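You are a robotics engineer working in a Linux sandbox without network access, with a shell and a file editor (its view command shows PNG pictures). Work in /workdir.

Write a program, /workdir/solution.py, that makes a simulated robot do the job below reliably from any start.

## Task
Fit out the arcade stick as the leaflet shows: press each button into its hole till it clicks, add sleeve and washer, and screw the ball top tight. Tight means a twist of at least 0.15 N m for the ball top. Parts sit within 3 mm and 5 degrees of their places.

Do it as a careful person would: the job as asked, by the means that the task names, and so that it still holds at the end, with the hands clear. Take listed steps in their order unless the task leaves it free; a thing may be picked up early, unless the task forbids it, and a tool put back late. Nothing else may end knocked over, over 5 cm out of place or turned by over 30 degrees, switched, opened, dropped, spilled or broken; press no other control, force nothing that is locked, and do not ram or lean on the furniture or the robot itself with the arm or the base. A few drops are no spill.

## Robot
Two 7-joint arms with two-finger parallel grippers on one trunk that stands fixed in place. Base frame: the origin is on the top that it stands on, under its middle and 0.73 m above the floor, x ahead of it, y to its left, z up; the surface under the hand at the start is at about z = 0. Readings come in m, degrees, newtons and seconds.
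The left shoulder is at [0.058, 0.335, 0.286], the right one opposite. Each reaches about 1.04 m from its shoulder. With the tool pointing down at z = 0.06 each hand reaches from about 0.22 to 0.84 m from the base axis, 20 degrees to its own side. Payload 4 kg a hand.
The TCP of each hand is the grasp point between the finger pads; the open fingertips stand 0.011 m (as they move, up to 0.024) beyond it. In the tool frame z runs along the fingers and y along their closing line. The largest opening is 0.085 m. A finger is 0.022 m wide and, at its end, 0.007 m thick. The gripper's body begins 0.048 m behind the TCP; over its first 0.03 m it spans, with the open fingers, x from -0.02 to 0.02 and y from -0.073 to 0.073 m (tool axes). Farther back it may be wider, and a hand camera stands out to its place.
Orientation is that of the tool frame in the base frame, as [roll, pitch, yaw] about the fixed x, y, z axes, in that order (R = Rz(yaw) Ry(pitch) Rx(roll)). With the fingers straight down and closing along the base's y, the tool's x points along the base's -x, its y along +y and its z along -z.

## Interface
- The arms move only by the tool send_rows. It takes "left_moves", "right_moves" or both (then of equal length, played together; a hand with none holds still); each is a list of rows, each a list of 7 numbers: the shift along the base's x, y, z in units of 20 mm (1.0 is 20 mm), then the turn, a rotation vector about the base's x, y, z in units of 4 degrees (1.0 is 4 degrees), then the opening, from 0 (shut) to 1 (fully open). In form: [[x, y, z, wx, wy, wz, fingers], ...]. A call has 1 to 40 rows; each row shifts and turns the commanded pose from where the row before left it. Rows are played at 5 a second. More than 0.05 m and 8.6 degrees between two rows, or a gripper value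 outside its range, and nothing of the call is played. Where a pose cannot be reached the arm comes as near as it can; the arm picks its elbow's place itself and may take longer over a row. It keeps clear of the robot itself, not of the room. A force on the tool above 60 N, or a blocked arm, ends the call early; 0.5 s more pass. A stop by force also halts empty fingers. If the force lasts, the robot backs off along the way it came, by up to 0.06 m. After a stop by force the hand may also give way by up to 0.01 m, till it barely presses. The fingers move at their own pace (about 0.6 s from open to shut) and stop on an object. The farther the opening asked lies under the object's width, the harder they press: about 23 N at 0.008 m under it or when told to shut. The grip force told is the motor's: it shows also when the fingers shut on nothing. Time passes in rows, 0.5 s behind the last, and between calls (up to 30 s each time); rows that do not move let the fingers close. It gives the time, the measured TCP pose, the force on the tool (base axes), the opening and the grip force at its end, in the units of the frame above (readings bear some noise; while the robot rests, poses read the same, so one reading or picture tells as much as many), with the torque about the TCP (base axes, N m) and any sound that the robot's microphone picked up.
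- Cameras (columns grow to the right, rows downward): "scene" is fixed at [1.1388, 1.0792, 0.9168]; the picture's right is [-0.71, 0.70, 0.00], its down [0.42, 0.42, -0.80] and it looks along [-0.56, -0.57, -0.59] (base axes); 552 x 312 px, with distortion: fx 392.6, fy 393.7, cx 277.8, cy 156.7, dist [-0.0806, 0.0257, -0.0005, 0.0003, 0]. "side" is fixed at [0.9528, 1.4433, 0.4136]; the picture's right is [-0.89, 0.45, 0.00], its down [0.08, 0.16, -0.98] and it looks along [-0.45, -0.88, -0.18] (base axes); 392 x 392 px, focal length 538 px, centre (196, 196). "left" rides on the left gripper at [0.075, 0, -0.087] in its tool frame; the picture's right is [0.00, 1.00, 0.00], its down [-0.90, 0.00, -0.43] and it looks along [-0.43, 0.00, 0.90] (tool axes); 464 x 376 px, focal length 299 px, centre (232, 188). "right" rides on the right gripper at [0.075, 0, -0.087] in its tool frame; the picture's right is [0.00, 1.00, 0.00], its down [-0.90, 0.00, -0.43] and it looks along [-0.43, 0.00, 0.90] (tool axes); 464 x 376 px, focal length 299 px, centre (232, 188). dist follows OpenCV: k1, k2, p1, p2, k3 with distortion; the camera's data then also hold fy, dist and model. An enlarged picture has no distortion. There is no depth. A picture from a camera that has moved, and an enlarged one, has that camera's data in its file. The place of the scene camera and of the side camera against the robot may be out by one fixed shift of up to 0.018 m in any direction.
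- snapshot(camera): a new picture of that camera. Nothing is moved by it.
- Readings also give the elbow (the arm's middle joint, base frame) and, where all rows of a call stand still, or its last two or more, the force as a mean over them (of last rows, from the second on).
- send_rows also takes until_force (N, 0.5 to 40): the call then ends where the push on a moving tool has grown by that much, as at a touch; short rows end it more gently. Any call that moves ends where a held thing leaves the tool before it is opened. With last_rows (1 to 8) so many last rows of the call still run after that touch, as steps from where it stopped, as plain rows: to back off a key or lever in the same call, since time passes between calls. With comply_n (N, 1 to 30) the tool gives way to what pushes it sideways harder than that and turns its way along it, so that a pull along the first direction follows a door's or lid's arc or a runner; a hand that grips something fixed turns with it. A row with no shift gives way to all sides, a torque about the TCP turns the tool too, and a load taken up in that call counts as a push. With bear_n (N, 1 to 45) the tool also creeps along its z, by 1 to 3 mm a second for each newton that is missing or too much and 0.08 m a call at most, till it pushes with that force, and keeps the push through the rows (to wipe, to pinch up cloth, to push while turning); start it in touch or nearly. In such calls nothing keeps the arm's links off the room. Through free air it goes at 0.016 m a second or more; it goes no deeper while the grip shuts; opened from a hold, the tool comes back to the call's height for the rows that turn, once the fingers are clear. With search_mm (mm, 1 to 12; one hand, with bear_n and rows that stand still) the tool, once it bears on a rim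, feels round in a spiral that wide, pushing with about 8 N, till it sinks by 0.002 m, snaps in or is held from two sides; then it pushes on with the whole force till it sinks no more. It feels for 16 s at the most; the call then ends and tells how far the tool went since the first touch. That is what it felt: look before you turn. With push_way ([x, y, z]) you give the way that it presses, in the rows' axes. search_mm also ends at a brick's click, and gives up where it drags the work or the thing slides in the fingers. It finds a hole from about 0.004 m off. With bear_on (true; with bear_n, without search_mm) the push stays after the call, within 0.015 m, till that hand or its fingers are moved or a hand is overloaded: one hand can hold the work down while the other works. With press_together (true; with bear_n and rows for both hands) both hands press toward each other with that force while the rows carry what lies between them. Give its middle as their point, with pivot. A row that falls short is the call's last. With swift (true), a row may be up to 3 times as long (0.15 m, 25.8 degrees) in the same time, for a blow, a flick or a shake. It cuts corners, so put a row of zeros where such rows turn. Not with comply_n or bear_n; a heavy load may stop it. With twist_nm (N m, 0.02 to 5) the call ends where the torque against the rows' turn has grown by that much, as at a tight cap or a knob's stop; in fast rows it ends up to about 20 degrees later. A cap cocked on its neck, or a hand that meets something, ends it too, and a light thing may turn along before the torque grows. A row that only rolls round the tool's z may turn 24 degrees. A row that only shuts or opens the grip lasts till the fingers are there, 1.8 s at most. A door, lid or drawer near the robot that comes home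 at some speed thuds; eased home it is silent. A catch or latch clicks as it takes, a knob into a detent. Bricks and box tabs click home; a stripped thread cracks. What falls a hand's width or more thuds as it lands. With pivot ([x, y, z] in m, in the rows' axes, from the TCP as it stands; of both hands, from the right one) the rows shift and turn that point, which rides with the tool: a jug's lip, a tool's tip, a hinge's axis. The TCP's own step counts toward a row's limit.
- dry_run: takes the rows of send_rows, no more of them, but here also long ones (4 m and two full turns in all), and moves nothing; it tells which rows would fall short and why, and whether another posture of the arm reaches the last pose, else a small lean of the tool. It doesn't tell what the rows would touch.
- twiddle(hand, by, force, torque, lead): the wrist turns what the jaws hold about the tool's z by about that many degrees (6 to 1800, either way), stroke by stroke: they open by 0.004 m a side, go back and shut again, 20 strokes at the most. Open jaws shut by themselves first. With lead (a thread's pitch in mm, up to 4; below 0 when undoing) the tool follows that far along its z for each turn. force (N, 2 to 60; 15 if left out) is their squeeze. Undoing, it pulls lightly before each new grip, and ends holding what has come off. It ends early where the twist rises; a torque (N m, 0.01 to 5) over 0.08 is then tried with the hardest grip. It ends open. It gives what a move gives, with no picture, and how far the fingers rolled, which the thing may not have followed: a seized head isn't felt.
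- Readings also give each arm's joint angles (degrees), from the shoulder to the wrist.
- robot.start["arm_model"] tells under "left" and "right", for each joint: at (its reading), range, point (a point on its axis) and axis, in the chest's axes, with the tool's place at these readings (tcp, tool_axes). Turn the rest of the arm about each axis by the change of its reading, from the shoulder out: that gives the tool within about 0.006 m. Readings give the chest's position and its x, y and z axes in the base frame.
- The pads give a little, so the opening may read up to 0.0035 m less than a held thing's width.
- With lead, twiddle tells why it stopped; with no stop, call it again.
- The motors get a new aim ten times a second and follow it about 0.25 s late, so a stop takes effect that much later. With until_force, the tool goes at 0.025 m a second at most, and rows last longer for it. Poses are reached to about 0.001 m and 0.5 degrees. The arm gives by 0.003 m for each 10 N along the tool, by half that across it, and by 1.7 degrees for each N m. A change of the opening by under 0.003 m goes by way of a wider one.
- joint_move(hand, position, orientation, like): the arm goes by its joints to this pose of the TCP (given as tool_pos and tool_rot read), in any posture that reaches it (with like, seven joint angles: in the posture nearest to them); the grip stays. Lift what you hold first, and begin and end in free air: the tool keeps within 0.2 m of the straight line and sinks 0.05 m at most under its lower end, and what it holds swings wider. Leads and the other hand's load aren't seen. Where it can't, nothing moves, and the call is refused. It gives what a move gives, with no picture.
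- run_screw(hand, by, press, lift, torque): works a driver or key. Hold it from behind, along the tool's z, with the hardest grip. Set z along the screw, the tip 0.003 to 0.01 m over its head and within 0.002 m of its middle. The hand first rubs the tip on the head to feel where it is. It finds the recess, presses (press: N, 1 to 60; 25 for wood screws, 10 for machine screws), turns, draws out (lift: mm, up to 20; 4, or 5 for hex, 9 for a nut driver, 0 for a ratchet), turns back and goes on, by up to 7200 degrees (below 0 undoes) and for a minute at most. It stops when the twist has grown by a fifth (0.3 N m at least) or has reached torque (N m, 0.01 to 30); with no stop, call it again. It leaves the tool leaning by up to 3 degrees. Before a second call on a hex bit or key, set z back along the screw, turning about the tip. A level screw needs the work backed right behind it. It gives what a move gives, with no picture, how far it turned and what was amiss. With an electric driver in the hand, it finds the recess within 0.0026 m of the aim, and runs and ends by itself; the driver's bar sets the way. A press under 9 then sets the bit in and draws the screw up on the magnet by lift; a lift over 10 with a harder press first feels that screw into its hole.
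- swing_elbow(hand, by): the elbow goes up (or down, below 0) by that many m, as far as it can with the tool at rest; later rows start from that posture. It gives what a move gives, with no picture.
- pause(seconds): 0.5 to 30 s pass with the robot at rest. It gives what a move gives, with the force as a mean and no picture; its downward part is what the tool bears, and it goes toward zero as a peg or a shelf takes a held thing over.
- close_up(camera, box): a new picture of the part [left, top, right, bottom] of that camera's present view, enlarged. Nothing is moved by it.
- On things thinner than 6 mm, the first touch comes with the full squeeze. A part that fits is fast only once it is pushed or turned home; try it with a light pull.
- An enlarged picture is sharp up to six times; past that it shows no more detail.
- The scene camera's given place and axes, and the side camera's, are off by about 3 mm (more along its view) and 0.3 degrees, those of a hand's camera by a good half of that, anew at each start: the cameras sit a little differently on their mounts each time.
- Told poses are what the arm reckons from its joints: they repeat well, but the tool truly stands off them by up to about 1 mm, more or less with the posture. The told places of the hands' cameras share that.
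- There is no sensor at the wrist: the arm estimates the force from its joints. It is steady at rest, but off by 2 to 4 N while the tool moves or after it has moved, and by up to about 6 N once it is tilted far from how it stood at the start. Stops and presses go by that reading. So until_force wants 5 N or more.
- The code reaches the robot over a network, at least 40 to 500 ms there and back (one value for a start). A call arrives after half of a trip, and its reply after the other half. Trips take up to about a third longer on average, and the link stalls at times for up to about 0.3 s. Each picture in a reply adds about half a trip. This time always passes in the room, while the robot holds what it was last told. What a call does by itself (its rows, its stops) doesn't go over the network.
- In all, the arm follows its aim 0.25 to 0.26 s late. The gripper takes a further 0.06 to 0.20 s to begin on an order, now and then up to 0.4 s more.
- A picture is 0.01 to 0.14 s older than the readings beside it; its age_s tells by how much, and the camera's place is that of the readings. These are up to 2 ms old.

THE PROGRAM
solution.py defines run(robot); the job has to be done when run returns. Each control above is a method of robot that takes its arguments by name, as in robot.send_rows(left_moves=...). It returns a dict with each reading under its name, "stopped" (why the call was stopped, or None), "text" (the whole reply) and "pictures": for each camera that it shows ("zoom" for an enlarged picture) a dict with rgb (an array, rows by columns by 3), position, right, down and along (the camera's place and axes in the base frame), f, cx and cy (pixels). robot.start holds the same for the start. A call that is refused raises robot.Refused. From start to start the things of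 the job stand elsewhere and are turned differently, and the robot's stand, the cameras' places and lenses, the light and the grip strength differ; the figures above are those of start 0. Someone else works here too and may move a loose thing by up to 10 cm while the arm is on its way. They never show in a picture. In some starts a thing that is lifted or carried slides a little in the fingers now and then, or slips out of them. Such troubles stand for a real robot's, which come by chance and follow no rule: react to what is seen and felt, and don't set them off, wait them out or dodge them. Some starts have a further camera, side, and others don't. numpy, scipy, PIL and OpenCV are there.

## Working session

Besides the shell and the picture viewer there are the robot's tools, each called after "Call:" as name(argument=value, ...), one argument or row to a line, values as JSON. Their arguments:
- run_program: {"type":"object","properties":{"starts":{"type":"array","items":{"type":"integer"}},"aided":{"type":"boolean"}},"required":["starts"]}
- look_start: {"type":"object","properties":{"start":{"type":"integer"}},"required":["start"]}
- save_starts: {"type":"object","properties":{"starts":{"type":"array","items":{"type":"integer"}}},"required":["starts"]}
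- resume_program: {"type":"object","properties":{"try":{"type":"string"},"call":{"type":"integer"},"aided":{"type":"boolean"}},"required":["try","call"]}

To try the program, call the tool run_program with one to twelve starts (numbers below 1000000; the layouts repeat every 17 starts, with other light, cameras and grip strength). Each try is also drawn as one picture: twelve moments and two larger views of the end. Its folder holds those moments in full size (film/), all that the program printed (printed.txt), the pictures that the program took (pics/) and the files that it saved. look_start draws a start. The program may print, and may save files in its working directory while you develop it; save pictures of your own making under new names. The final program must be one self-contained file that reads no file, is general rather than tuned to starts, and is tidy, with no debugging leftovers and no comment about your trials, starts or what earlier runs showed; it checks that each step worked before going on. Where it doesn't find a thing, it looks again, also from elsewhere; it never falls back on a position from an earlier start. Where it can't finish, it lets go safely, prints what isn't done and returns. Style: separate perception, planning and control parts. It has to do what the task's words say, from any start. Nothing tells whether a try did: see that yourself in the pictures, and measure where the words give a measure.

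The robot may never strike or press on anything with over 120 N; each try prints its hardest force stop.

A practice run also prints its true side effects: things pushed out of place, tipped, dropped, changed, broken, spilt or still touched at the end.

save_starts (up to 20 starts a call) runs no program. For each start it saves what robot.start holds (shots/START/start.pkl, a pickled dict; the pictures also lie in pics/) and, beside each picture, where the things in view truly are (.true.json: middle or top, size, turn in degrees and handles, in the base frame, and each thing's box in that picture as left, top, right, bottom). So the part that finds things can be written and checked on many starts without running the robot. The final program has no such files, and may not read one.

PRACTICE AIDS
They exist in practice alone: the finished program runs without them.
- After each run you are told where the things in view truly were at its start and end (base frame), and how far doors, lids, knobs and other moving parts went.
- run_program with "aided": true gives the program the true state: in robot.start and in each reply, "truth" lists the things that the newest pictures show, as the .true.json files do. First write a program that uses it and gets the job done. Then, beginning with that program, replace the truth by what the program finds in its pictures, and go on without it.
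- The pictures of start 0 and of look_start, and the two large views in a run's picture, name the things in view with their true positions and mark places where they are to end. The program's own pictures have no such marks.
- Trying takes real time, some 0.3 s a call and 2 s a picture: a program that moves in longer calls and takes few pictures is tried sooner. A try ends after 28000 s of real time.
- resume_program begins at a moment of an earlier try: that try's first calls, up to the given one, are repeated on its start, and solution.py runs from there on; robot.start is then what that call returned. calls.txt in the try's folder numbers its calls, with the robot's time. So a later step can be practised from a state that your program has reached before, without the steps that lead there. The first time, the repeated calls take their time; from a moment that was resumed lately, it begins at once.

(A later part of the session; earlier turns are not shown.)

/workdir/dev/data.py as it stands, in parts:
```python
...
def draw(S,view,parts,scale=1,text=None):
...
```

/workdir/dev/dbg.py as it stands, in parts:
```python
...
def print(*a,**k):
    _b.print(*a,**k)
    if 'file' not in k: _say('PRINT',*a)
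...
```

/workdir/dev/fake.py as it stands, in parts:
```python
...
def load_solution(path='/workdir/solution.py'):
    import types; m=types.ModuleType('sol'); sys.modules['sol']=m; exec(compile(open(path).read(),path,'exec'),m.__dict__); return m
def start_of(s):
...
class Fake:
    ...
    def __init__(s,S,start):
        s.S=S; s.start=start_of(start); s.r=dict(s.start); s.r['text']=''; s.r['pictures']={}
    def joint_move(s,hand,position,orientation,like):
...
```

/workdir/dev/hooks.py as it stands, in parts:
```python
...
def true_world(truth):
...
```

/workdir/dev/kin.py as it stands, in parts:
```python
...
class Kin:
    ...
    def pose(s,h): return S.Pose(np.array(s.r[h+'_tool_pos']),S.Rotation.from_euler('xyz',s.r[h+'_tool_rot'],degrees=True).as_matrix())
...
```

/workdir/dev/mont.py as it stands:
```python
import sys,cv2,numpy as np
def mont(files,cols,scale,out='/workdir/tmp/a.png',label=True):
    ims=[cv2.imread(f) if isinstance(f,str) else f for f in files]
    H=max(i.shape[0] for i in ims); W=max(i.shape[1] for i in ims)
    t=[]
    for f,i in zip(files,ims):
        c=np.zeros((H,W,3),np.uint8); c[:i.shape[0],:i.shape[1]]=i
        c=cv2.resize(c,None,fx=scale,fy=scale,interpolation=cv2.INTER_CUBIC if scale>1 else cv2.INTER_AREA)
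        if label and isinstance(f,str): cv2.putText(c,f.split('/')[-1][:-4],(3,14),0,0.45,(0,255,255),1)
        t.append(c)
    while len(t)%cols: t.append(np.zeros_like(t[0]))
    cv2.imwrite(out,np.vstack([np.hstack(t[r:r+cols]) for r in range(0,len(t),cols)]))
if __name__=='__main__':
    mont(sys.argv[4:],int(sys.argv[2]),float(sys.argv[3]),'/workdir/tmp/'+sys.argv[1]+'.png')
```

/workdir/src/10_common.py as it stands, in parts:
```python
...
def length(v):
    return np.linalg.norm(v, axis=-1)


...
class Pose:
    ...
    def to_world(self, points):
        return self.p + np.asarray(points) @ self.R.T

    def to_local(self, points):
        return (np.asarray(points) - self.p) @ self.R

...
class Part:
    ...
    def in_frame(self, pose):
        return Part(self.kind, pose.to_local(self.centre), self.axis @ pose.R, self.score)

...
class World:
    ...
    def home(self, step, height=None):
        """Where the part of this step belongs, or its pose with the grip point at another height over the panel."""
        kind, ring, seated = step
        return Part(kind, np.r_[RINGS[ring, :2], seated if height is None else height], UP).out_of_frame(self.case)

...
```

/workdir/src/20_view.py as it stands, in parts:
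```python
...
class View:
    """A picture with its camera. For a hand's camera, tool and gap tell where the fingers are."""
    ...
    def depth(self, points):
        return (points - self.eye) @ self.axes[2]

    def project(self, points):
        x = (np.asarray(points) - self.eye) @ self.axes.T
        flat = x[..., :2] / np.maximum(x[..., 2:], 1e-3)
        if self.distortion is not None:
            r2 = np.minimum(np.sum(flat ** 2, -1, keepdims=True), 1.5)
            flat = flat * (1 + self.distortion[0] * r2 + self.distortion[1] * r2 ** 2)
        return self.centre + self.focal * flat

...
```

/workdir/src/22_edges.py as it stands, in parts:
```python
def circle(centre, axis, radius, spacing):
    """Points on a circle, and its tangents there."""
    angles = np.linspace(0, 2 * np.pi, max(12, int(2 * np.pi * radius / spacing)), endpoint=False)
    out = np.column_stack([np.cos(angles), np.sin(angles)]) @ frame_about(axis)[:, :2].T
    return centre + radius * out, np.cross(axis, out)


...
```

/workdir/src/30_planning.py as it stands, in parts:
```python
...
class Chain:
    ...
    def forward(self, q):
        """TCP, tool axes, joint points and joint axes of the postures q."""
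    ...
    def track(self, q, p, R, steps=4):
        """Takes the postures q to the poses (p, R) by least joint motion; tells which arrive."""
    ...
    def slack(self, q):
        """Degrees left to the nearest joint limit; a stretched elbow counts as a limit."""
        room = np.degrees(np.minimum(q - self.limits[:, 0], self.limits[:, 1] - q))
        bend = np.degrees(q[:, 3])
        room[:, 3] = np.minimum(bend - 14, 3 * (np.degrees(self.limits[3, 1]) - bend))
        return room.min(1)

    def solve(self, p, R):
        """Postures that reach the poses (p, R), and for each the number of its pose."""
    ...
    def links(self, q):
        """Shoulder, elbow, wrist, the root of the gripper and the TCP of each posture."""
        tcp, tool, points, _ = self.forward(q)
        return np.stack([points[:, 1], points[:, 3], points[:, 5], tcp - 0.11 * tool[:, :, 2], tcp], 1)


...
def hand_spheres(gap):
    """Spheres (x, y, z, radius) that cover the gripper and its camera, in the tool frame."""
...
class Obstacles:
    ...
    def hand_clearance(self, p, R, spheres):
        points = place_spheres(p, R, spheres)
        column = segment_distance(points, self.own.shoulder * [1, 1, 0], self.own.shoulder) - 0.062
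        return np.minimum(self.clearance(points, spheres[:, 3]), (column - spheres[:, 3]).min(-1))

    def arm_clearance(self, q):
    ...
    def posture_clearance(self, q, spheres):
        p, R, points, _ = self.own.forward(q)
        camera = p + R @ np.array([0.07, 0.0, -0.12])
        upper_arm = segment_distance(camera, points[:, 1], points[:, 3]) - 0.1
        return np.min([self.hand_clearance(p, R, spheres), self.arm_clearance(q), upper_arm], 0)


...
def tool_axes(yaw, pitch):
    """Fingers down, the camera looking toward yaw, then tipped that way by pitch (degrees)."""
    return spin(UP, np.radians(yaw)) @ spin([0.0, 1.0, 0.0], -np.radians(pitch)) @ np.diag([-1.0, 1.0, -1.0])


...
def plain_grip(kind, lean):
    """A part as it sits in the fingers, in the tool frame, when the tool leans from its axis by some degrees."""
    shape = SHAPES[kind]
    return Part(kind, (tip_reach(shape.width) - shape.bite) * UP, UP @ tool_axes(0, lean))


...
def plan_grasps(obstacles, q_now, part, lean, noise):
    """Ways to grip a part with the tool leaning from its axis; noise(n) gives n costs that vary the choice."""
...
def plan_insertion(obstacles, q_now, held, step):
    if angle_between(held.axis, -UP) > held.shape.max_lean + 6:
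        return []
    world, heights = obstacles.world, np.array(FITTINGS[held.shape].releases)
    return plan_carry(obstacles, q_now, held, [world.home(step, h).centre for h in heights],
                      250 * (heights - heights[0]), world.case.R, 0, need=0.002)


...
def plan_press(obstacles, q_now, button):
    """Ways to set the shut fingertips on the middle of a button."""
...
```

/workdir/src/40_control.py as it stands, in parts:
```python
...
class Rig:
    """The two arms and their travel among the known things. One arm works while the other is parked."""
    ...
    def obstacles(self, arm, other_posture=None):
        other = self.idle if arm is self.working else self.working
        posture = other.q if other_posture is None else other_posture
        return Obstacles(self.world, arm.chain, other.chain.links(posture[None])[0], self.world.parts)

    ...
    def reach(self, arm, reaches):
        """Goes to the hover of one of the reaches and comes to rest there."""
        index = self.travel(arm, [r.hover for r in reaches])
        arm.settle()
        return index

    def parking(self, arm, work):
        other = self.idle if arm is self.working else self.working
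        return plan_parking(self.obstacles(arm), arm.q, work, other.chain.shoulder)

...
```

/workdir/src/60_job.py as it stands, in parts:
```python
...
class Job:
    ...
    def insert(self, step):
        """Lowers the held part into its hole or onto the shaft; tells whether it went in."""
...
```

```bash
cd /workdir && cat > tmp/q4.py <<'E'
import sys; sys.path.insert(0,'/workdir/dev')
from fake import *
np.set_printoptions(precision=3,suppress=True,linewidth=200)
S=load_solution()
for n in map(int,sys.argv[1:]):
    f=Fake(S,n); w=S.true_world(f.start['truth']); w.cloth=list(w.cloth)*2; rig=S.Rig(f,w); L,R=rig.working,rig.idle
    pk=rig.parking(R,[w.case.p,np.array([0.3,0,0])])[0]; ob=rig.obstacles(L,pk)
    print('L',n,'case',w.case.p,'cloth',np.array(w.cloth)[:4].tolist())
    for p in w.loose:
        o=[]
        for lean in (0,10,-10,19,-19):
            g=S.plan_grasps(ob,L.q,p,lean,lambda n:0); o.append(g and '%.1f/%.1f'%(g[0].reach.cost,g[0].reach.clearance*1000))
        print(' ',p.kind,p.centre,round(p.tilt),'d %.2f'%S.length((p.centre-L.chain.shoulder)[:2]),o)
    for st in S.STEPS:
        o=[]
        for lean in (0,10,-10,19,-19):
            g=S.plan_insertion(ob,L.q,S.plain_grip(st[0],lean),st); o.append(g and '%.1f/%.1f/%d'%(g[0].cost,g[0].clearance*1000,g[0].index//30))
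        g=S.plan_press(ob,L.q,w.home(st)) if st[1] else []
        print(' ',st,'d %.2f'%S.length((w.home(st).centre-L.chain.shoulder)[:2]),o,g and '%.1f'%g[0].cost)
        w.fitted.append(w.home(st).in_frame(w.case)); ob=rig.obstacles(L,pk)
E
python3 tmp/q4.py 2 4
```

```text
L 2 case [0.548 0.412 0.058] cloth [[0.256, -0.069], [0.034, -0.088], [0.047, -0.143], [0.271, -0.158]]
  sleeve [0.216 0.259 0.031] 0 d 0.17 [[], [], [], '3.3/5.6', '3.9/5.6']
  washer [0.422 0.147 0.016] 0 d 0.41 [[], [], [], '6.1/5.6', []]
  start [0.368  0.196  0.0318] 0 d 0.34 [[], '5.7/5.8', [], '2.9/5.8', []]
  red [0.255  0.11   0.0318] 0 d 0.30 [[], [], [], '7.4/5.7', []]
  yellow [0.455  0.093  0.0318] 0 d 0.46 [[], [], [], [], []]
  green [0.189  0.178  0.0318] 0 d 0.20 [[], '5.9/5.7', '5.4/5.7', '4.9/5.7', '4.9/5.7']
  blue [0.295  0.357  0.0318] 0 d 0.24 ['4.8/5.7', '2.8/5.7', '2.4/5.7', '3.1/5.7', '2.5/5.7']
  white [0.397  0.05   0.0318] 0 d 0.44 [[], [], [], [], []]
  blue [0.351  0.096  0.0318] 0 d 0.38 [[], [], [], [], []]
  red [0.243  0.008  0.0318] 0 d 0.38 [[], [], [], '7.2/5.7', []]
  yellow [0.156  0.2378 0.0284] 16 d 0.14 [[], [], [], '4.3/5.7', '4.9/5.7']
  ball [0.373  0.299  0.0225] 0 d 0.32 ['2.2/6.6', '2.6/6.6', '3.1/6.6', '2.9/6.6', '3.7/6.6']
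  ('start', 1, 0.002) d 0.57 ['1.9/2.9/0', '2.5/4.6/1', '2.6/4.6/1', '2.9/3.1/1', '2.9/3.1/1'] 1.1
  ('red', 2, 0.002) d 0.51 ['1.9/3.1/0', '2.6/4.7/1', '2.5/4.7/1', '3.0/3.2/1', '2.8/3.2/1'] 1.1
  ('yellow', 3, 0.002) d 0.50 ['2.1/3.1/0', '2.8/4.7/1', '2.6/4.7/1', '3.1/3.2/1', '2.8/3.2/1'] 1.1
  ('green', 4, 0.002) d 0.48 ['2.3/3.1/0', '3.1/4.7/1', '2.7/4.4/1', '3.3/3.2/1', '2.9/3.2/1'] 1.1
  ('blue', 5, 0.002) d 0.46 ['2.3/3.0/0', '3.1/4.7/1', '2.7/4.7/1', '3.3/3.2/1', '3.2/2.5/1'] 1.2
  ('white', 6, 0.002) d 0.48 ['1.9/3.1/0', '2.6/4.7/1', '2.4/4.7/1', '3.0/3.2/1', '2.7/3.2/1'] 1.1
  ('blue', 7, 0.002) d 0.47 ['3.0/2.8/1', '3.0/2.7/1', '3.0/2.4/1', '3.2/2.8/1', '2.9/2.9/1'] 1.1
  ('red', 8, 0.002) d 0.45 ['3.8/2.2/2', '3.7/4.1/2', '3.6/4.1/2', '3.4/2.5/1', '3.0/2.5/1'] 1.2
  ('yellow', 9, 0.002) d 0.42 ['3.8/2.6/1', '3.7/4.1/2', '3.5/4.3/1', '3.5/2.5/1', '3.2/2.5/1'] 1.2
  ('sleeve', 0, 0.019) d 0.55 ['1.6/4.4/0', '1.7/4.2/0', '1.7/4.2/0', '1.9/4.0/0', '1.8/4.0/0'] []
  ('washer', 0, 0.001) d 0.55 ['1.6/4.2/0', '2.0/2.3/0', '2.0/2.3/0', '2.9/5.8/1', '2.8/5.8/1'] []
  ('ball', 0, 0.043) d 0.55 ['0.3/15.0/0', [], [], [], []] []
L 4 case [0.577 0.303 0.058] cloth [[0.256, -0.14], [0.035, -0.158], [0.047, -0.214], [0.272, -0.228]]
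  sleeve [ 0.236 -0.004  0.031] 0 d 0.38 [[], [], [], '6.2/5.6', []]
  washer [0.422 0.076 0.016] 0 d 0.45 [[], [], [], '5.4/5.6', []]
  start [ 0.2106 -0.1046  0.0139] 85 d 0.46 [[], [], [], [], []]
  red [ 0.197  -0.04    0.0318] 0 d 0.40 [[], '4.8/5.7', [], '3.8/5.7', '5.7/5.1']
  yellow [0.129  0.251  0.0258] 0 d 0.11 [[], [], [], [], []]
  green [ 0.3525 -0.1269  0.0283] 19 d 0.55 [[], [], [], [], []]
  blue [ 0.321  -0.027   0.0318] 0 d 0.45 [[], [], [], [], []]
  white [0.341  0.314  0.0318] 0 d 0.28 ['2.0/5.7', '2.8/5.7', '2.0/5.7', '3.1/5.7', '2.2/5.7']
  blue [0.158  0.102  0.0318] 0 d 0.25 ['3.8/5.7', '3.0/5.7', '3.2/5.7', '3.3/5.7', '4.0/5.7']
  red [ 0.371  -0.075   0.0318] 0 d 0.51 [[], [], [], [], []]
  yellow [0.242  0.142  0.0318] 0 d 0.27 ['2.8/5.7', '2.9/5.7', '2.4/5.7', '3.2/5.7', '3.3/5.7']
  ball [0.362  0.134  0.0225] 0 d 0.36 ['3.2/6.6', '2.5/6.6', '5.9/6.6', '2.9/6.6', '3.7/6.6']
  ('start', 1, 0.002) d 0.59 ['2.1/2.9/0', '2.5/4.6/1', '2.9/4.6/1', '2.8/3.1/1', '3.1/3.1/1'] 1.3
  ('red', 2, 0.002) d 0.53 ['1.9/3.1/0', '2.5/4.7/1', '2.6/4.7/1', '2.9/3.2/1', '3.0/3.2/1'] 1.1
  ('yellow', 3, 0.002) d 0.52 ['2.2/2.7/0', '3.0/4.7/1', '2.7/4.7/1', '3.3/3.2/1', '3.0/3.2/1'] 1.1
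  ('green', 4, 0.002) d 0.50 ['2.5/3.1/0', '3.1/4.7/1', '2.9/4.4/1', '3.2/2.5/1', '2.9/3.2/1'] 1.1
  ('blue', 5, 0.002) d 0.48 ['2.5/3.0/0', '3.2/4.7/1', '2.9/4.7/1', '3.2/2.5/1', '3.0/2.5/1'] 1.0
  ('white', 6, 0.002) d 0.50 ['1.9/3.1/0', '2.6/4.7/1', '2.6/4.7/1', '3.0/3.2/1', '2.9/3.2/1'] 1.1
  ('blue', 7, 0.002) d 0.49 ['3.1/2.8/1', '3.2/2.7/1', '3.1/2.4/1', '3.3/2.5/1', '3.0/2.9/1'] 1.1
  ('red', 8, 0.002) d 0.47 ['3.7/2.2/2', '3.6/4.1/2', '3.7/4.1/2', '3.4/2.5/1', '3.0/2.5/1'] 1.1
  ('yellow', 9, 0.002) d 0.45 ['3.7/2.2/2', '3.6/4.1/2', '3.6/4.3/1', '3.4/2.5/1', '3.1/2.5/1'] 1.1
  ('sleeve', 0, 0.019) d 0.57 ['1.7/4.4/0', '1.7/4.2/0', '1.9/4.2/0', '1.9/4.0/0', '2.0/4.0/0'] []
  ('washer', 0, 0.001) d 0.57 ['1.8/4.2/0', '2.0/2.3/0', '2.2/2.3/0', '2.8/5.8/1', '3.0/5.8/1'] []
  ('ball', 0, 0.043) d 0.57 ['0.5/15.0/0', [], [], [], []] []
```

```bash
cd /workdir && cat > tmp/q5.py <<'E'
import sys; sys.path.insert(0,'/workdir/dev')
from fake import *
np.set_printoptions(precision=3,suppress=True,linewidth=200)
S=load_solution()
f=Fake(S,2); w=S.true_world(f.start['truth']); w.cloth=list(w.cloth)*2; rig=S.Rig(f,w); L,R=rig.working,rig.idle
pk=rig.parking(R,[w.case.p,np.array([0.3,0,0])])[0]; ob=rig.obstacles(L,pk); print(ob.other_links)
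p=[p for p in w.loose if p.kind=='white'][0]
Rm=S.tool_axes(np.arange(0,360,30),0); P=p.centre-Rm[:,:,2]*0.019
print(ob.hand_clearance(P,Rm,S.hand_spheres(0.044)))
q,i=L.chain.solve(P+[0,0,0.08],Rm); print(len(q))
q2,ok=L.chain.track(q,P[i],Rm[i]); print(ok.mean(),L.chain.slack(q2).max(),ob.arm_clearance(q2).max(),ob.arm_clearance(q).max())
print(L.chain.links(q2)[0])
E
python3 tmp/q5.py
```

```text
[[ 0.0546 -0.3292  0.2859]
 [ 0.073  -0.0523  0.6024]
 [ 0.3734  0.0402  0.5965]
 [ 0.3739  0.0403  0.397 ]
 [ 0.3741  0.0404  0.287 ]]
[-0.0871 -0.0871 -0.0871 -0.0871 -0.0871 -0.0871 -0.0871 -0.0871 -0.0871 -0.0871 -0.0871 -0.0871]
382
1.0 82.07271624916682 -0.15296752794888202 -0.15294645365133028
[[ 0.0651  0.3309  0.2859]
 [ 0.1223 -0.086   0.2904]
 [ 0.3969  0.0501  0.3603]
 [ 0.397   0.05    0.1608]
 [ 0.397   0.05    0.0508]]
```

```bash
cd /workdir && cat >> tmp/q5.py <<'E'
print(w.leaflet.p,w.leaflet.R[:,0],R.pose.p,np.degrees(R.q),L.pose.p)
P=rig.parking(R,[w.case.p,np.array([0.3,0,0])]); print(len(P)); print(R.chain.forward(P)[0])
ob=rig.obstacles(R); print(ob.posture_clearance(P,S.hand_spheres(0.085)))
E
python3 tmp/q5.py | tail -16
```

```text
 [ 0.073  -0.0523  0.6024]
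 [ 0.3734  0.0402  0.5965]
 [ 0.3739  0.0403  0.397 ]
 [ 0.3741  0.0404  0.287 ]]
[-0.0871 -0.0871 -0.0871 -0.0871 -0.0871 -0.0871 -0.0871 -0.0871 -0.0871 -0.0871 -0.0871 -0.0871]
382
1.0 82.07271624916682 -0.15296752794888202 -0.15294645365133028
[[ 0.0651  0.3309  0.2859]
 [ 0.1223 -0.086   0.2904]
 [ 0.3969  0.0501  0.3603]
 [ 0.397   0.05    0.1608]
 [ 0.397   0.05    0.0508]]
[0.5735 0.1625 0.    ] [-0.7071 -0.7071 -0.    ] [0.374  0.0398 0.2866] [ -95.5  -40.4 -107.1   76.4  141.7  -89.5  -16.1] [0.4845 0.5518 0.3086]
1
[[0.3741 0.0404 0.287 ]]
[-0.0113]
```

```bash
cd /workdir && cat > tmp/q6.py <<'E'
import sys; sys.path.insert(0,'/workdir/dev')
from data import *
from fake import *
S=load_solution(); ims=[]
for n in range(17):
    d=start_of(n); w=S.true_world(d['truth']); f=Fake(S,n); rig=S.Rig(f,w); R=rig.idle
    P=rig.parking(R,[w.leaflet.to_world([u,v,0]) for u,v in S.NEAR_AIMS])
    print(n,'sh',w.leaflet.to_local(R.chain.shoulder)[:2].round(2),'hand',w.leaflet.to_local(R.pose.p).round(2),len(P),w.leaflet.to_local(R.chain.pose(P[0]).p).round(2))
    if n in(2,4,3,14):
        for c in('scene','side'):
            v=S.View(d['pictures'][c]); im=draw(S,v,[],1.5)
            for u in np.arange(-0.6,1.3,0.2):
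                for vv,z,col in((-0.04,0.65,(0,0,255)),(0.21,0.65,(0,255,0)),(0.1,0.0,(255,0,0))):
                    X=w.leaflet.to_world([u,vv,z])
                    if v.depth(X)>0.1: x=((v.project(X)+0.5)*1.5).astype(int); cv2.circle(im,tuple(x),3,col,-1); cv2.putText(im,'%.1f'%u,tuple(x),0,0.4,col,1)
            if c=='scene': ims.append(im)
mont(ims,2,1)
E
python3 tmp/q6.py
```

```text
0 sh [ 0.71 -0.01] hand [0.44 0.15 0.24] 1 [0.44 0.15 0.24]
1 sh [ 0.71 -0.48] hand [ 0.28 -0.09  0.3 ] 8 [ 0.71 -0.2   0.38]
2 sh [ 0.71 -0.01] hand [ 0.23 -0.05  0.29] 1 [ 0.23 -0.05  0.29]
3 sh [ 0.71 -0.01] hand [0.45 0.15 0.24] 1 [0.44 0.15 0.24]
4 sh [ 0.67 -0.06] hand [ 0.25 -0.04  0.24] 1 [ 0.25 -0.04  0.24]
5 sh [ 0.71 -0.06] hand [0.49 0.16 0.24] 1 [0.49 0.16 0.24]
6 sh [ 0.51 -0.48] hand [ 0.27 -0.09  0.28] 8 [ 0.68 -0.58  0.38]
7 sh [ 0.66 -0.06] hand [0.39 0.1  0.24] 1 [0.39 0.1  0.24]
8 sh [ 0.71 -0.06] hand [0.49 0.16 0.24] 1 [0.49 0.16 0.24]
9 sh [ 0.66 -0.06] hand [0.39 0.1  0.24] 1 [0.39 0.1  0.24]
10 sh [ 0.76 -0.43] hand [ 0.36 -0.12  0.24] 8 [ 0.66 -0.17  0.33]
11 sh [ 0.41 -0.48] hand [ 0.4  -0.11  0.3 ] 8 [ 0.76 -0.42  0.33]
12 sh [ 0.51 -0.48] hand [ 0.37 -0.04  0.28] 8 [ 0.63 -0.14  0.38]
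13 sh [ 0.67 -0.06] hand [0.39 0.1  0.24] 1 [0.4  0.1  0.24]
14 sh [ 0.66 -0.06] hand [0.39 0.1  0.24] 1 [0.39 0.1  0.24]
15 sh [ 0.66 -0.06] hand [0.4  0.1  0.24] 1 [0.39 0.1  0.24]
16 sh [ 0.71 -0.06] hand [0.49 0.16 0.24] 1 [0.49 0.16 0.24]
```

View /workdir/tmp/a.png

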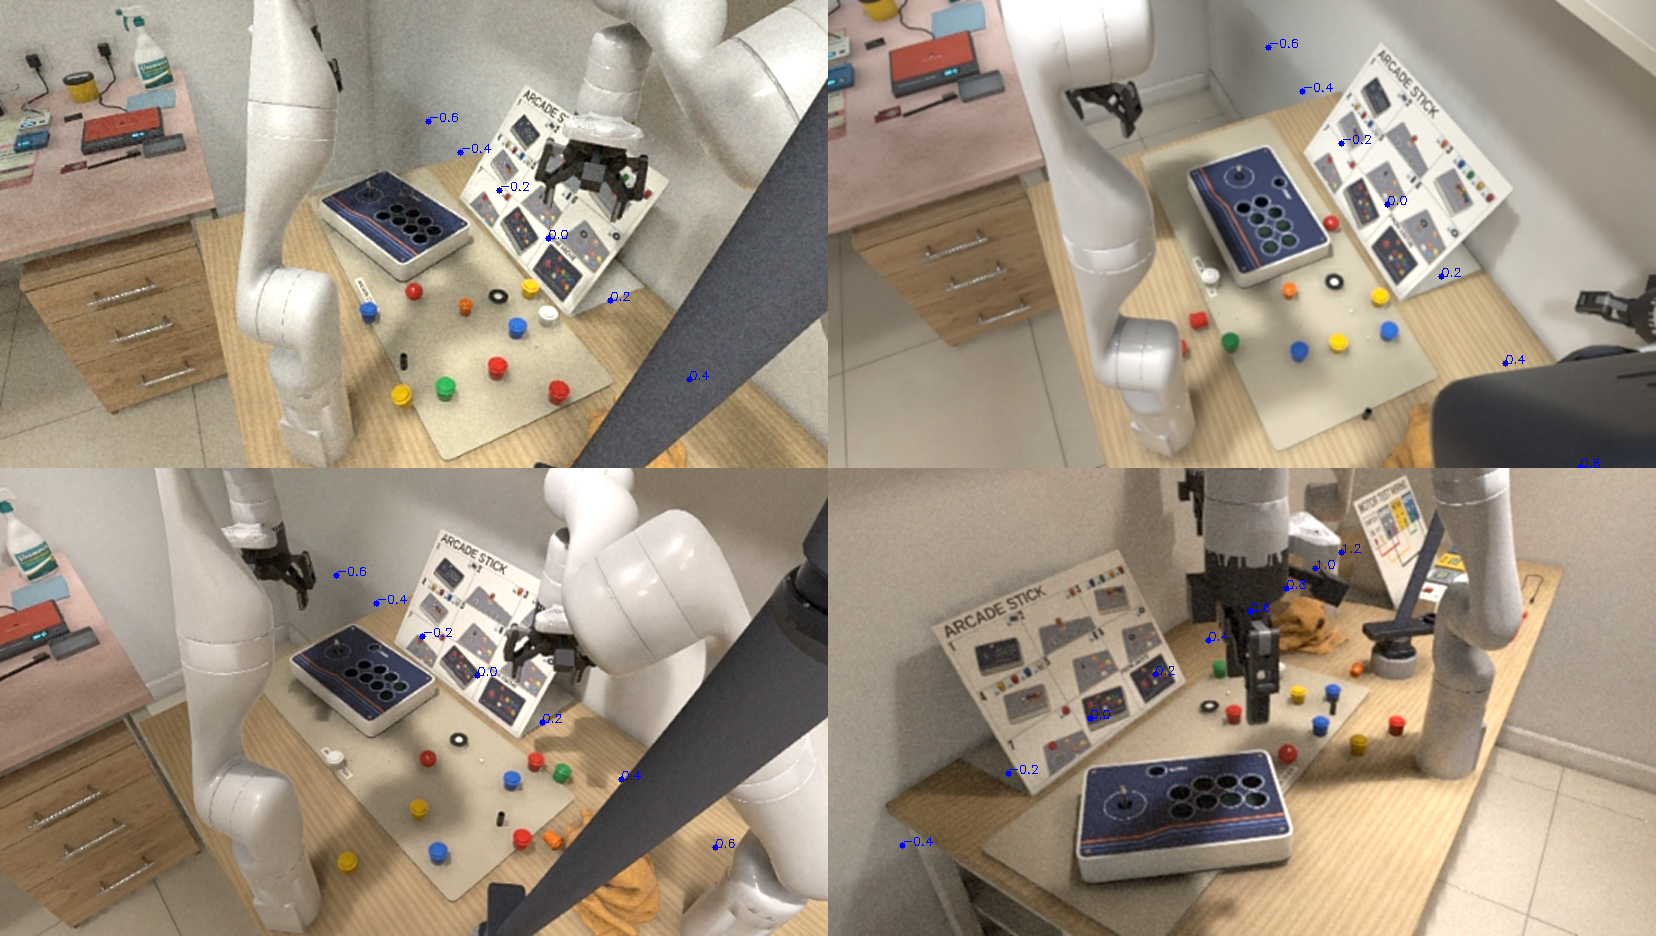

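```bash
cd /workdir && cat > tmp/q6.py <<'E'
import sys; sys.path.insert(0,'/workdir/dev')
from data import *
from fake import *
S=load_solution(); ims=[]
for n,c in ((0,'scene'),(0,'side'),(5,'side'),(7,'side'),(8,'scene'),(9,'side'),(13,'scene'),(15,'scene'),(16,'scene'),(6,'scene'),(11,'scene'),(10,'side')):
    d=start_of(n); w=S.true_world(d['truth'])
    v=S.View(d['pictures'][c]); im=draw(S,v,[],1.1)
    for u in np.arange(-0.6,1.3,0.2):
        for vv,z,col in((-0.04,0.65,(0,0,255)),(0.21,0.65,(0,255,0)),(0.21,0.0,(255,0,0))):
            X=w.leaflet.to_world([u,vv,z])
            if v.depth(X)>0.1: x=((v.project(X)+0.5)*1.1).astype(int); cv2.circle(im,tuple(x),3,col,-1); cv2.putText(im,'%.1f'%u,tuple(x),0,0.4,col,1)
    cv2.putText(im,f'{n} {c}',(3,14),0,0.5,(0,255,255),1); ims.append(im)
mont(ims,3,1)
E
python3 tmp/q6.py
```

```text
(no output)
```

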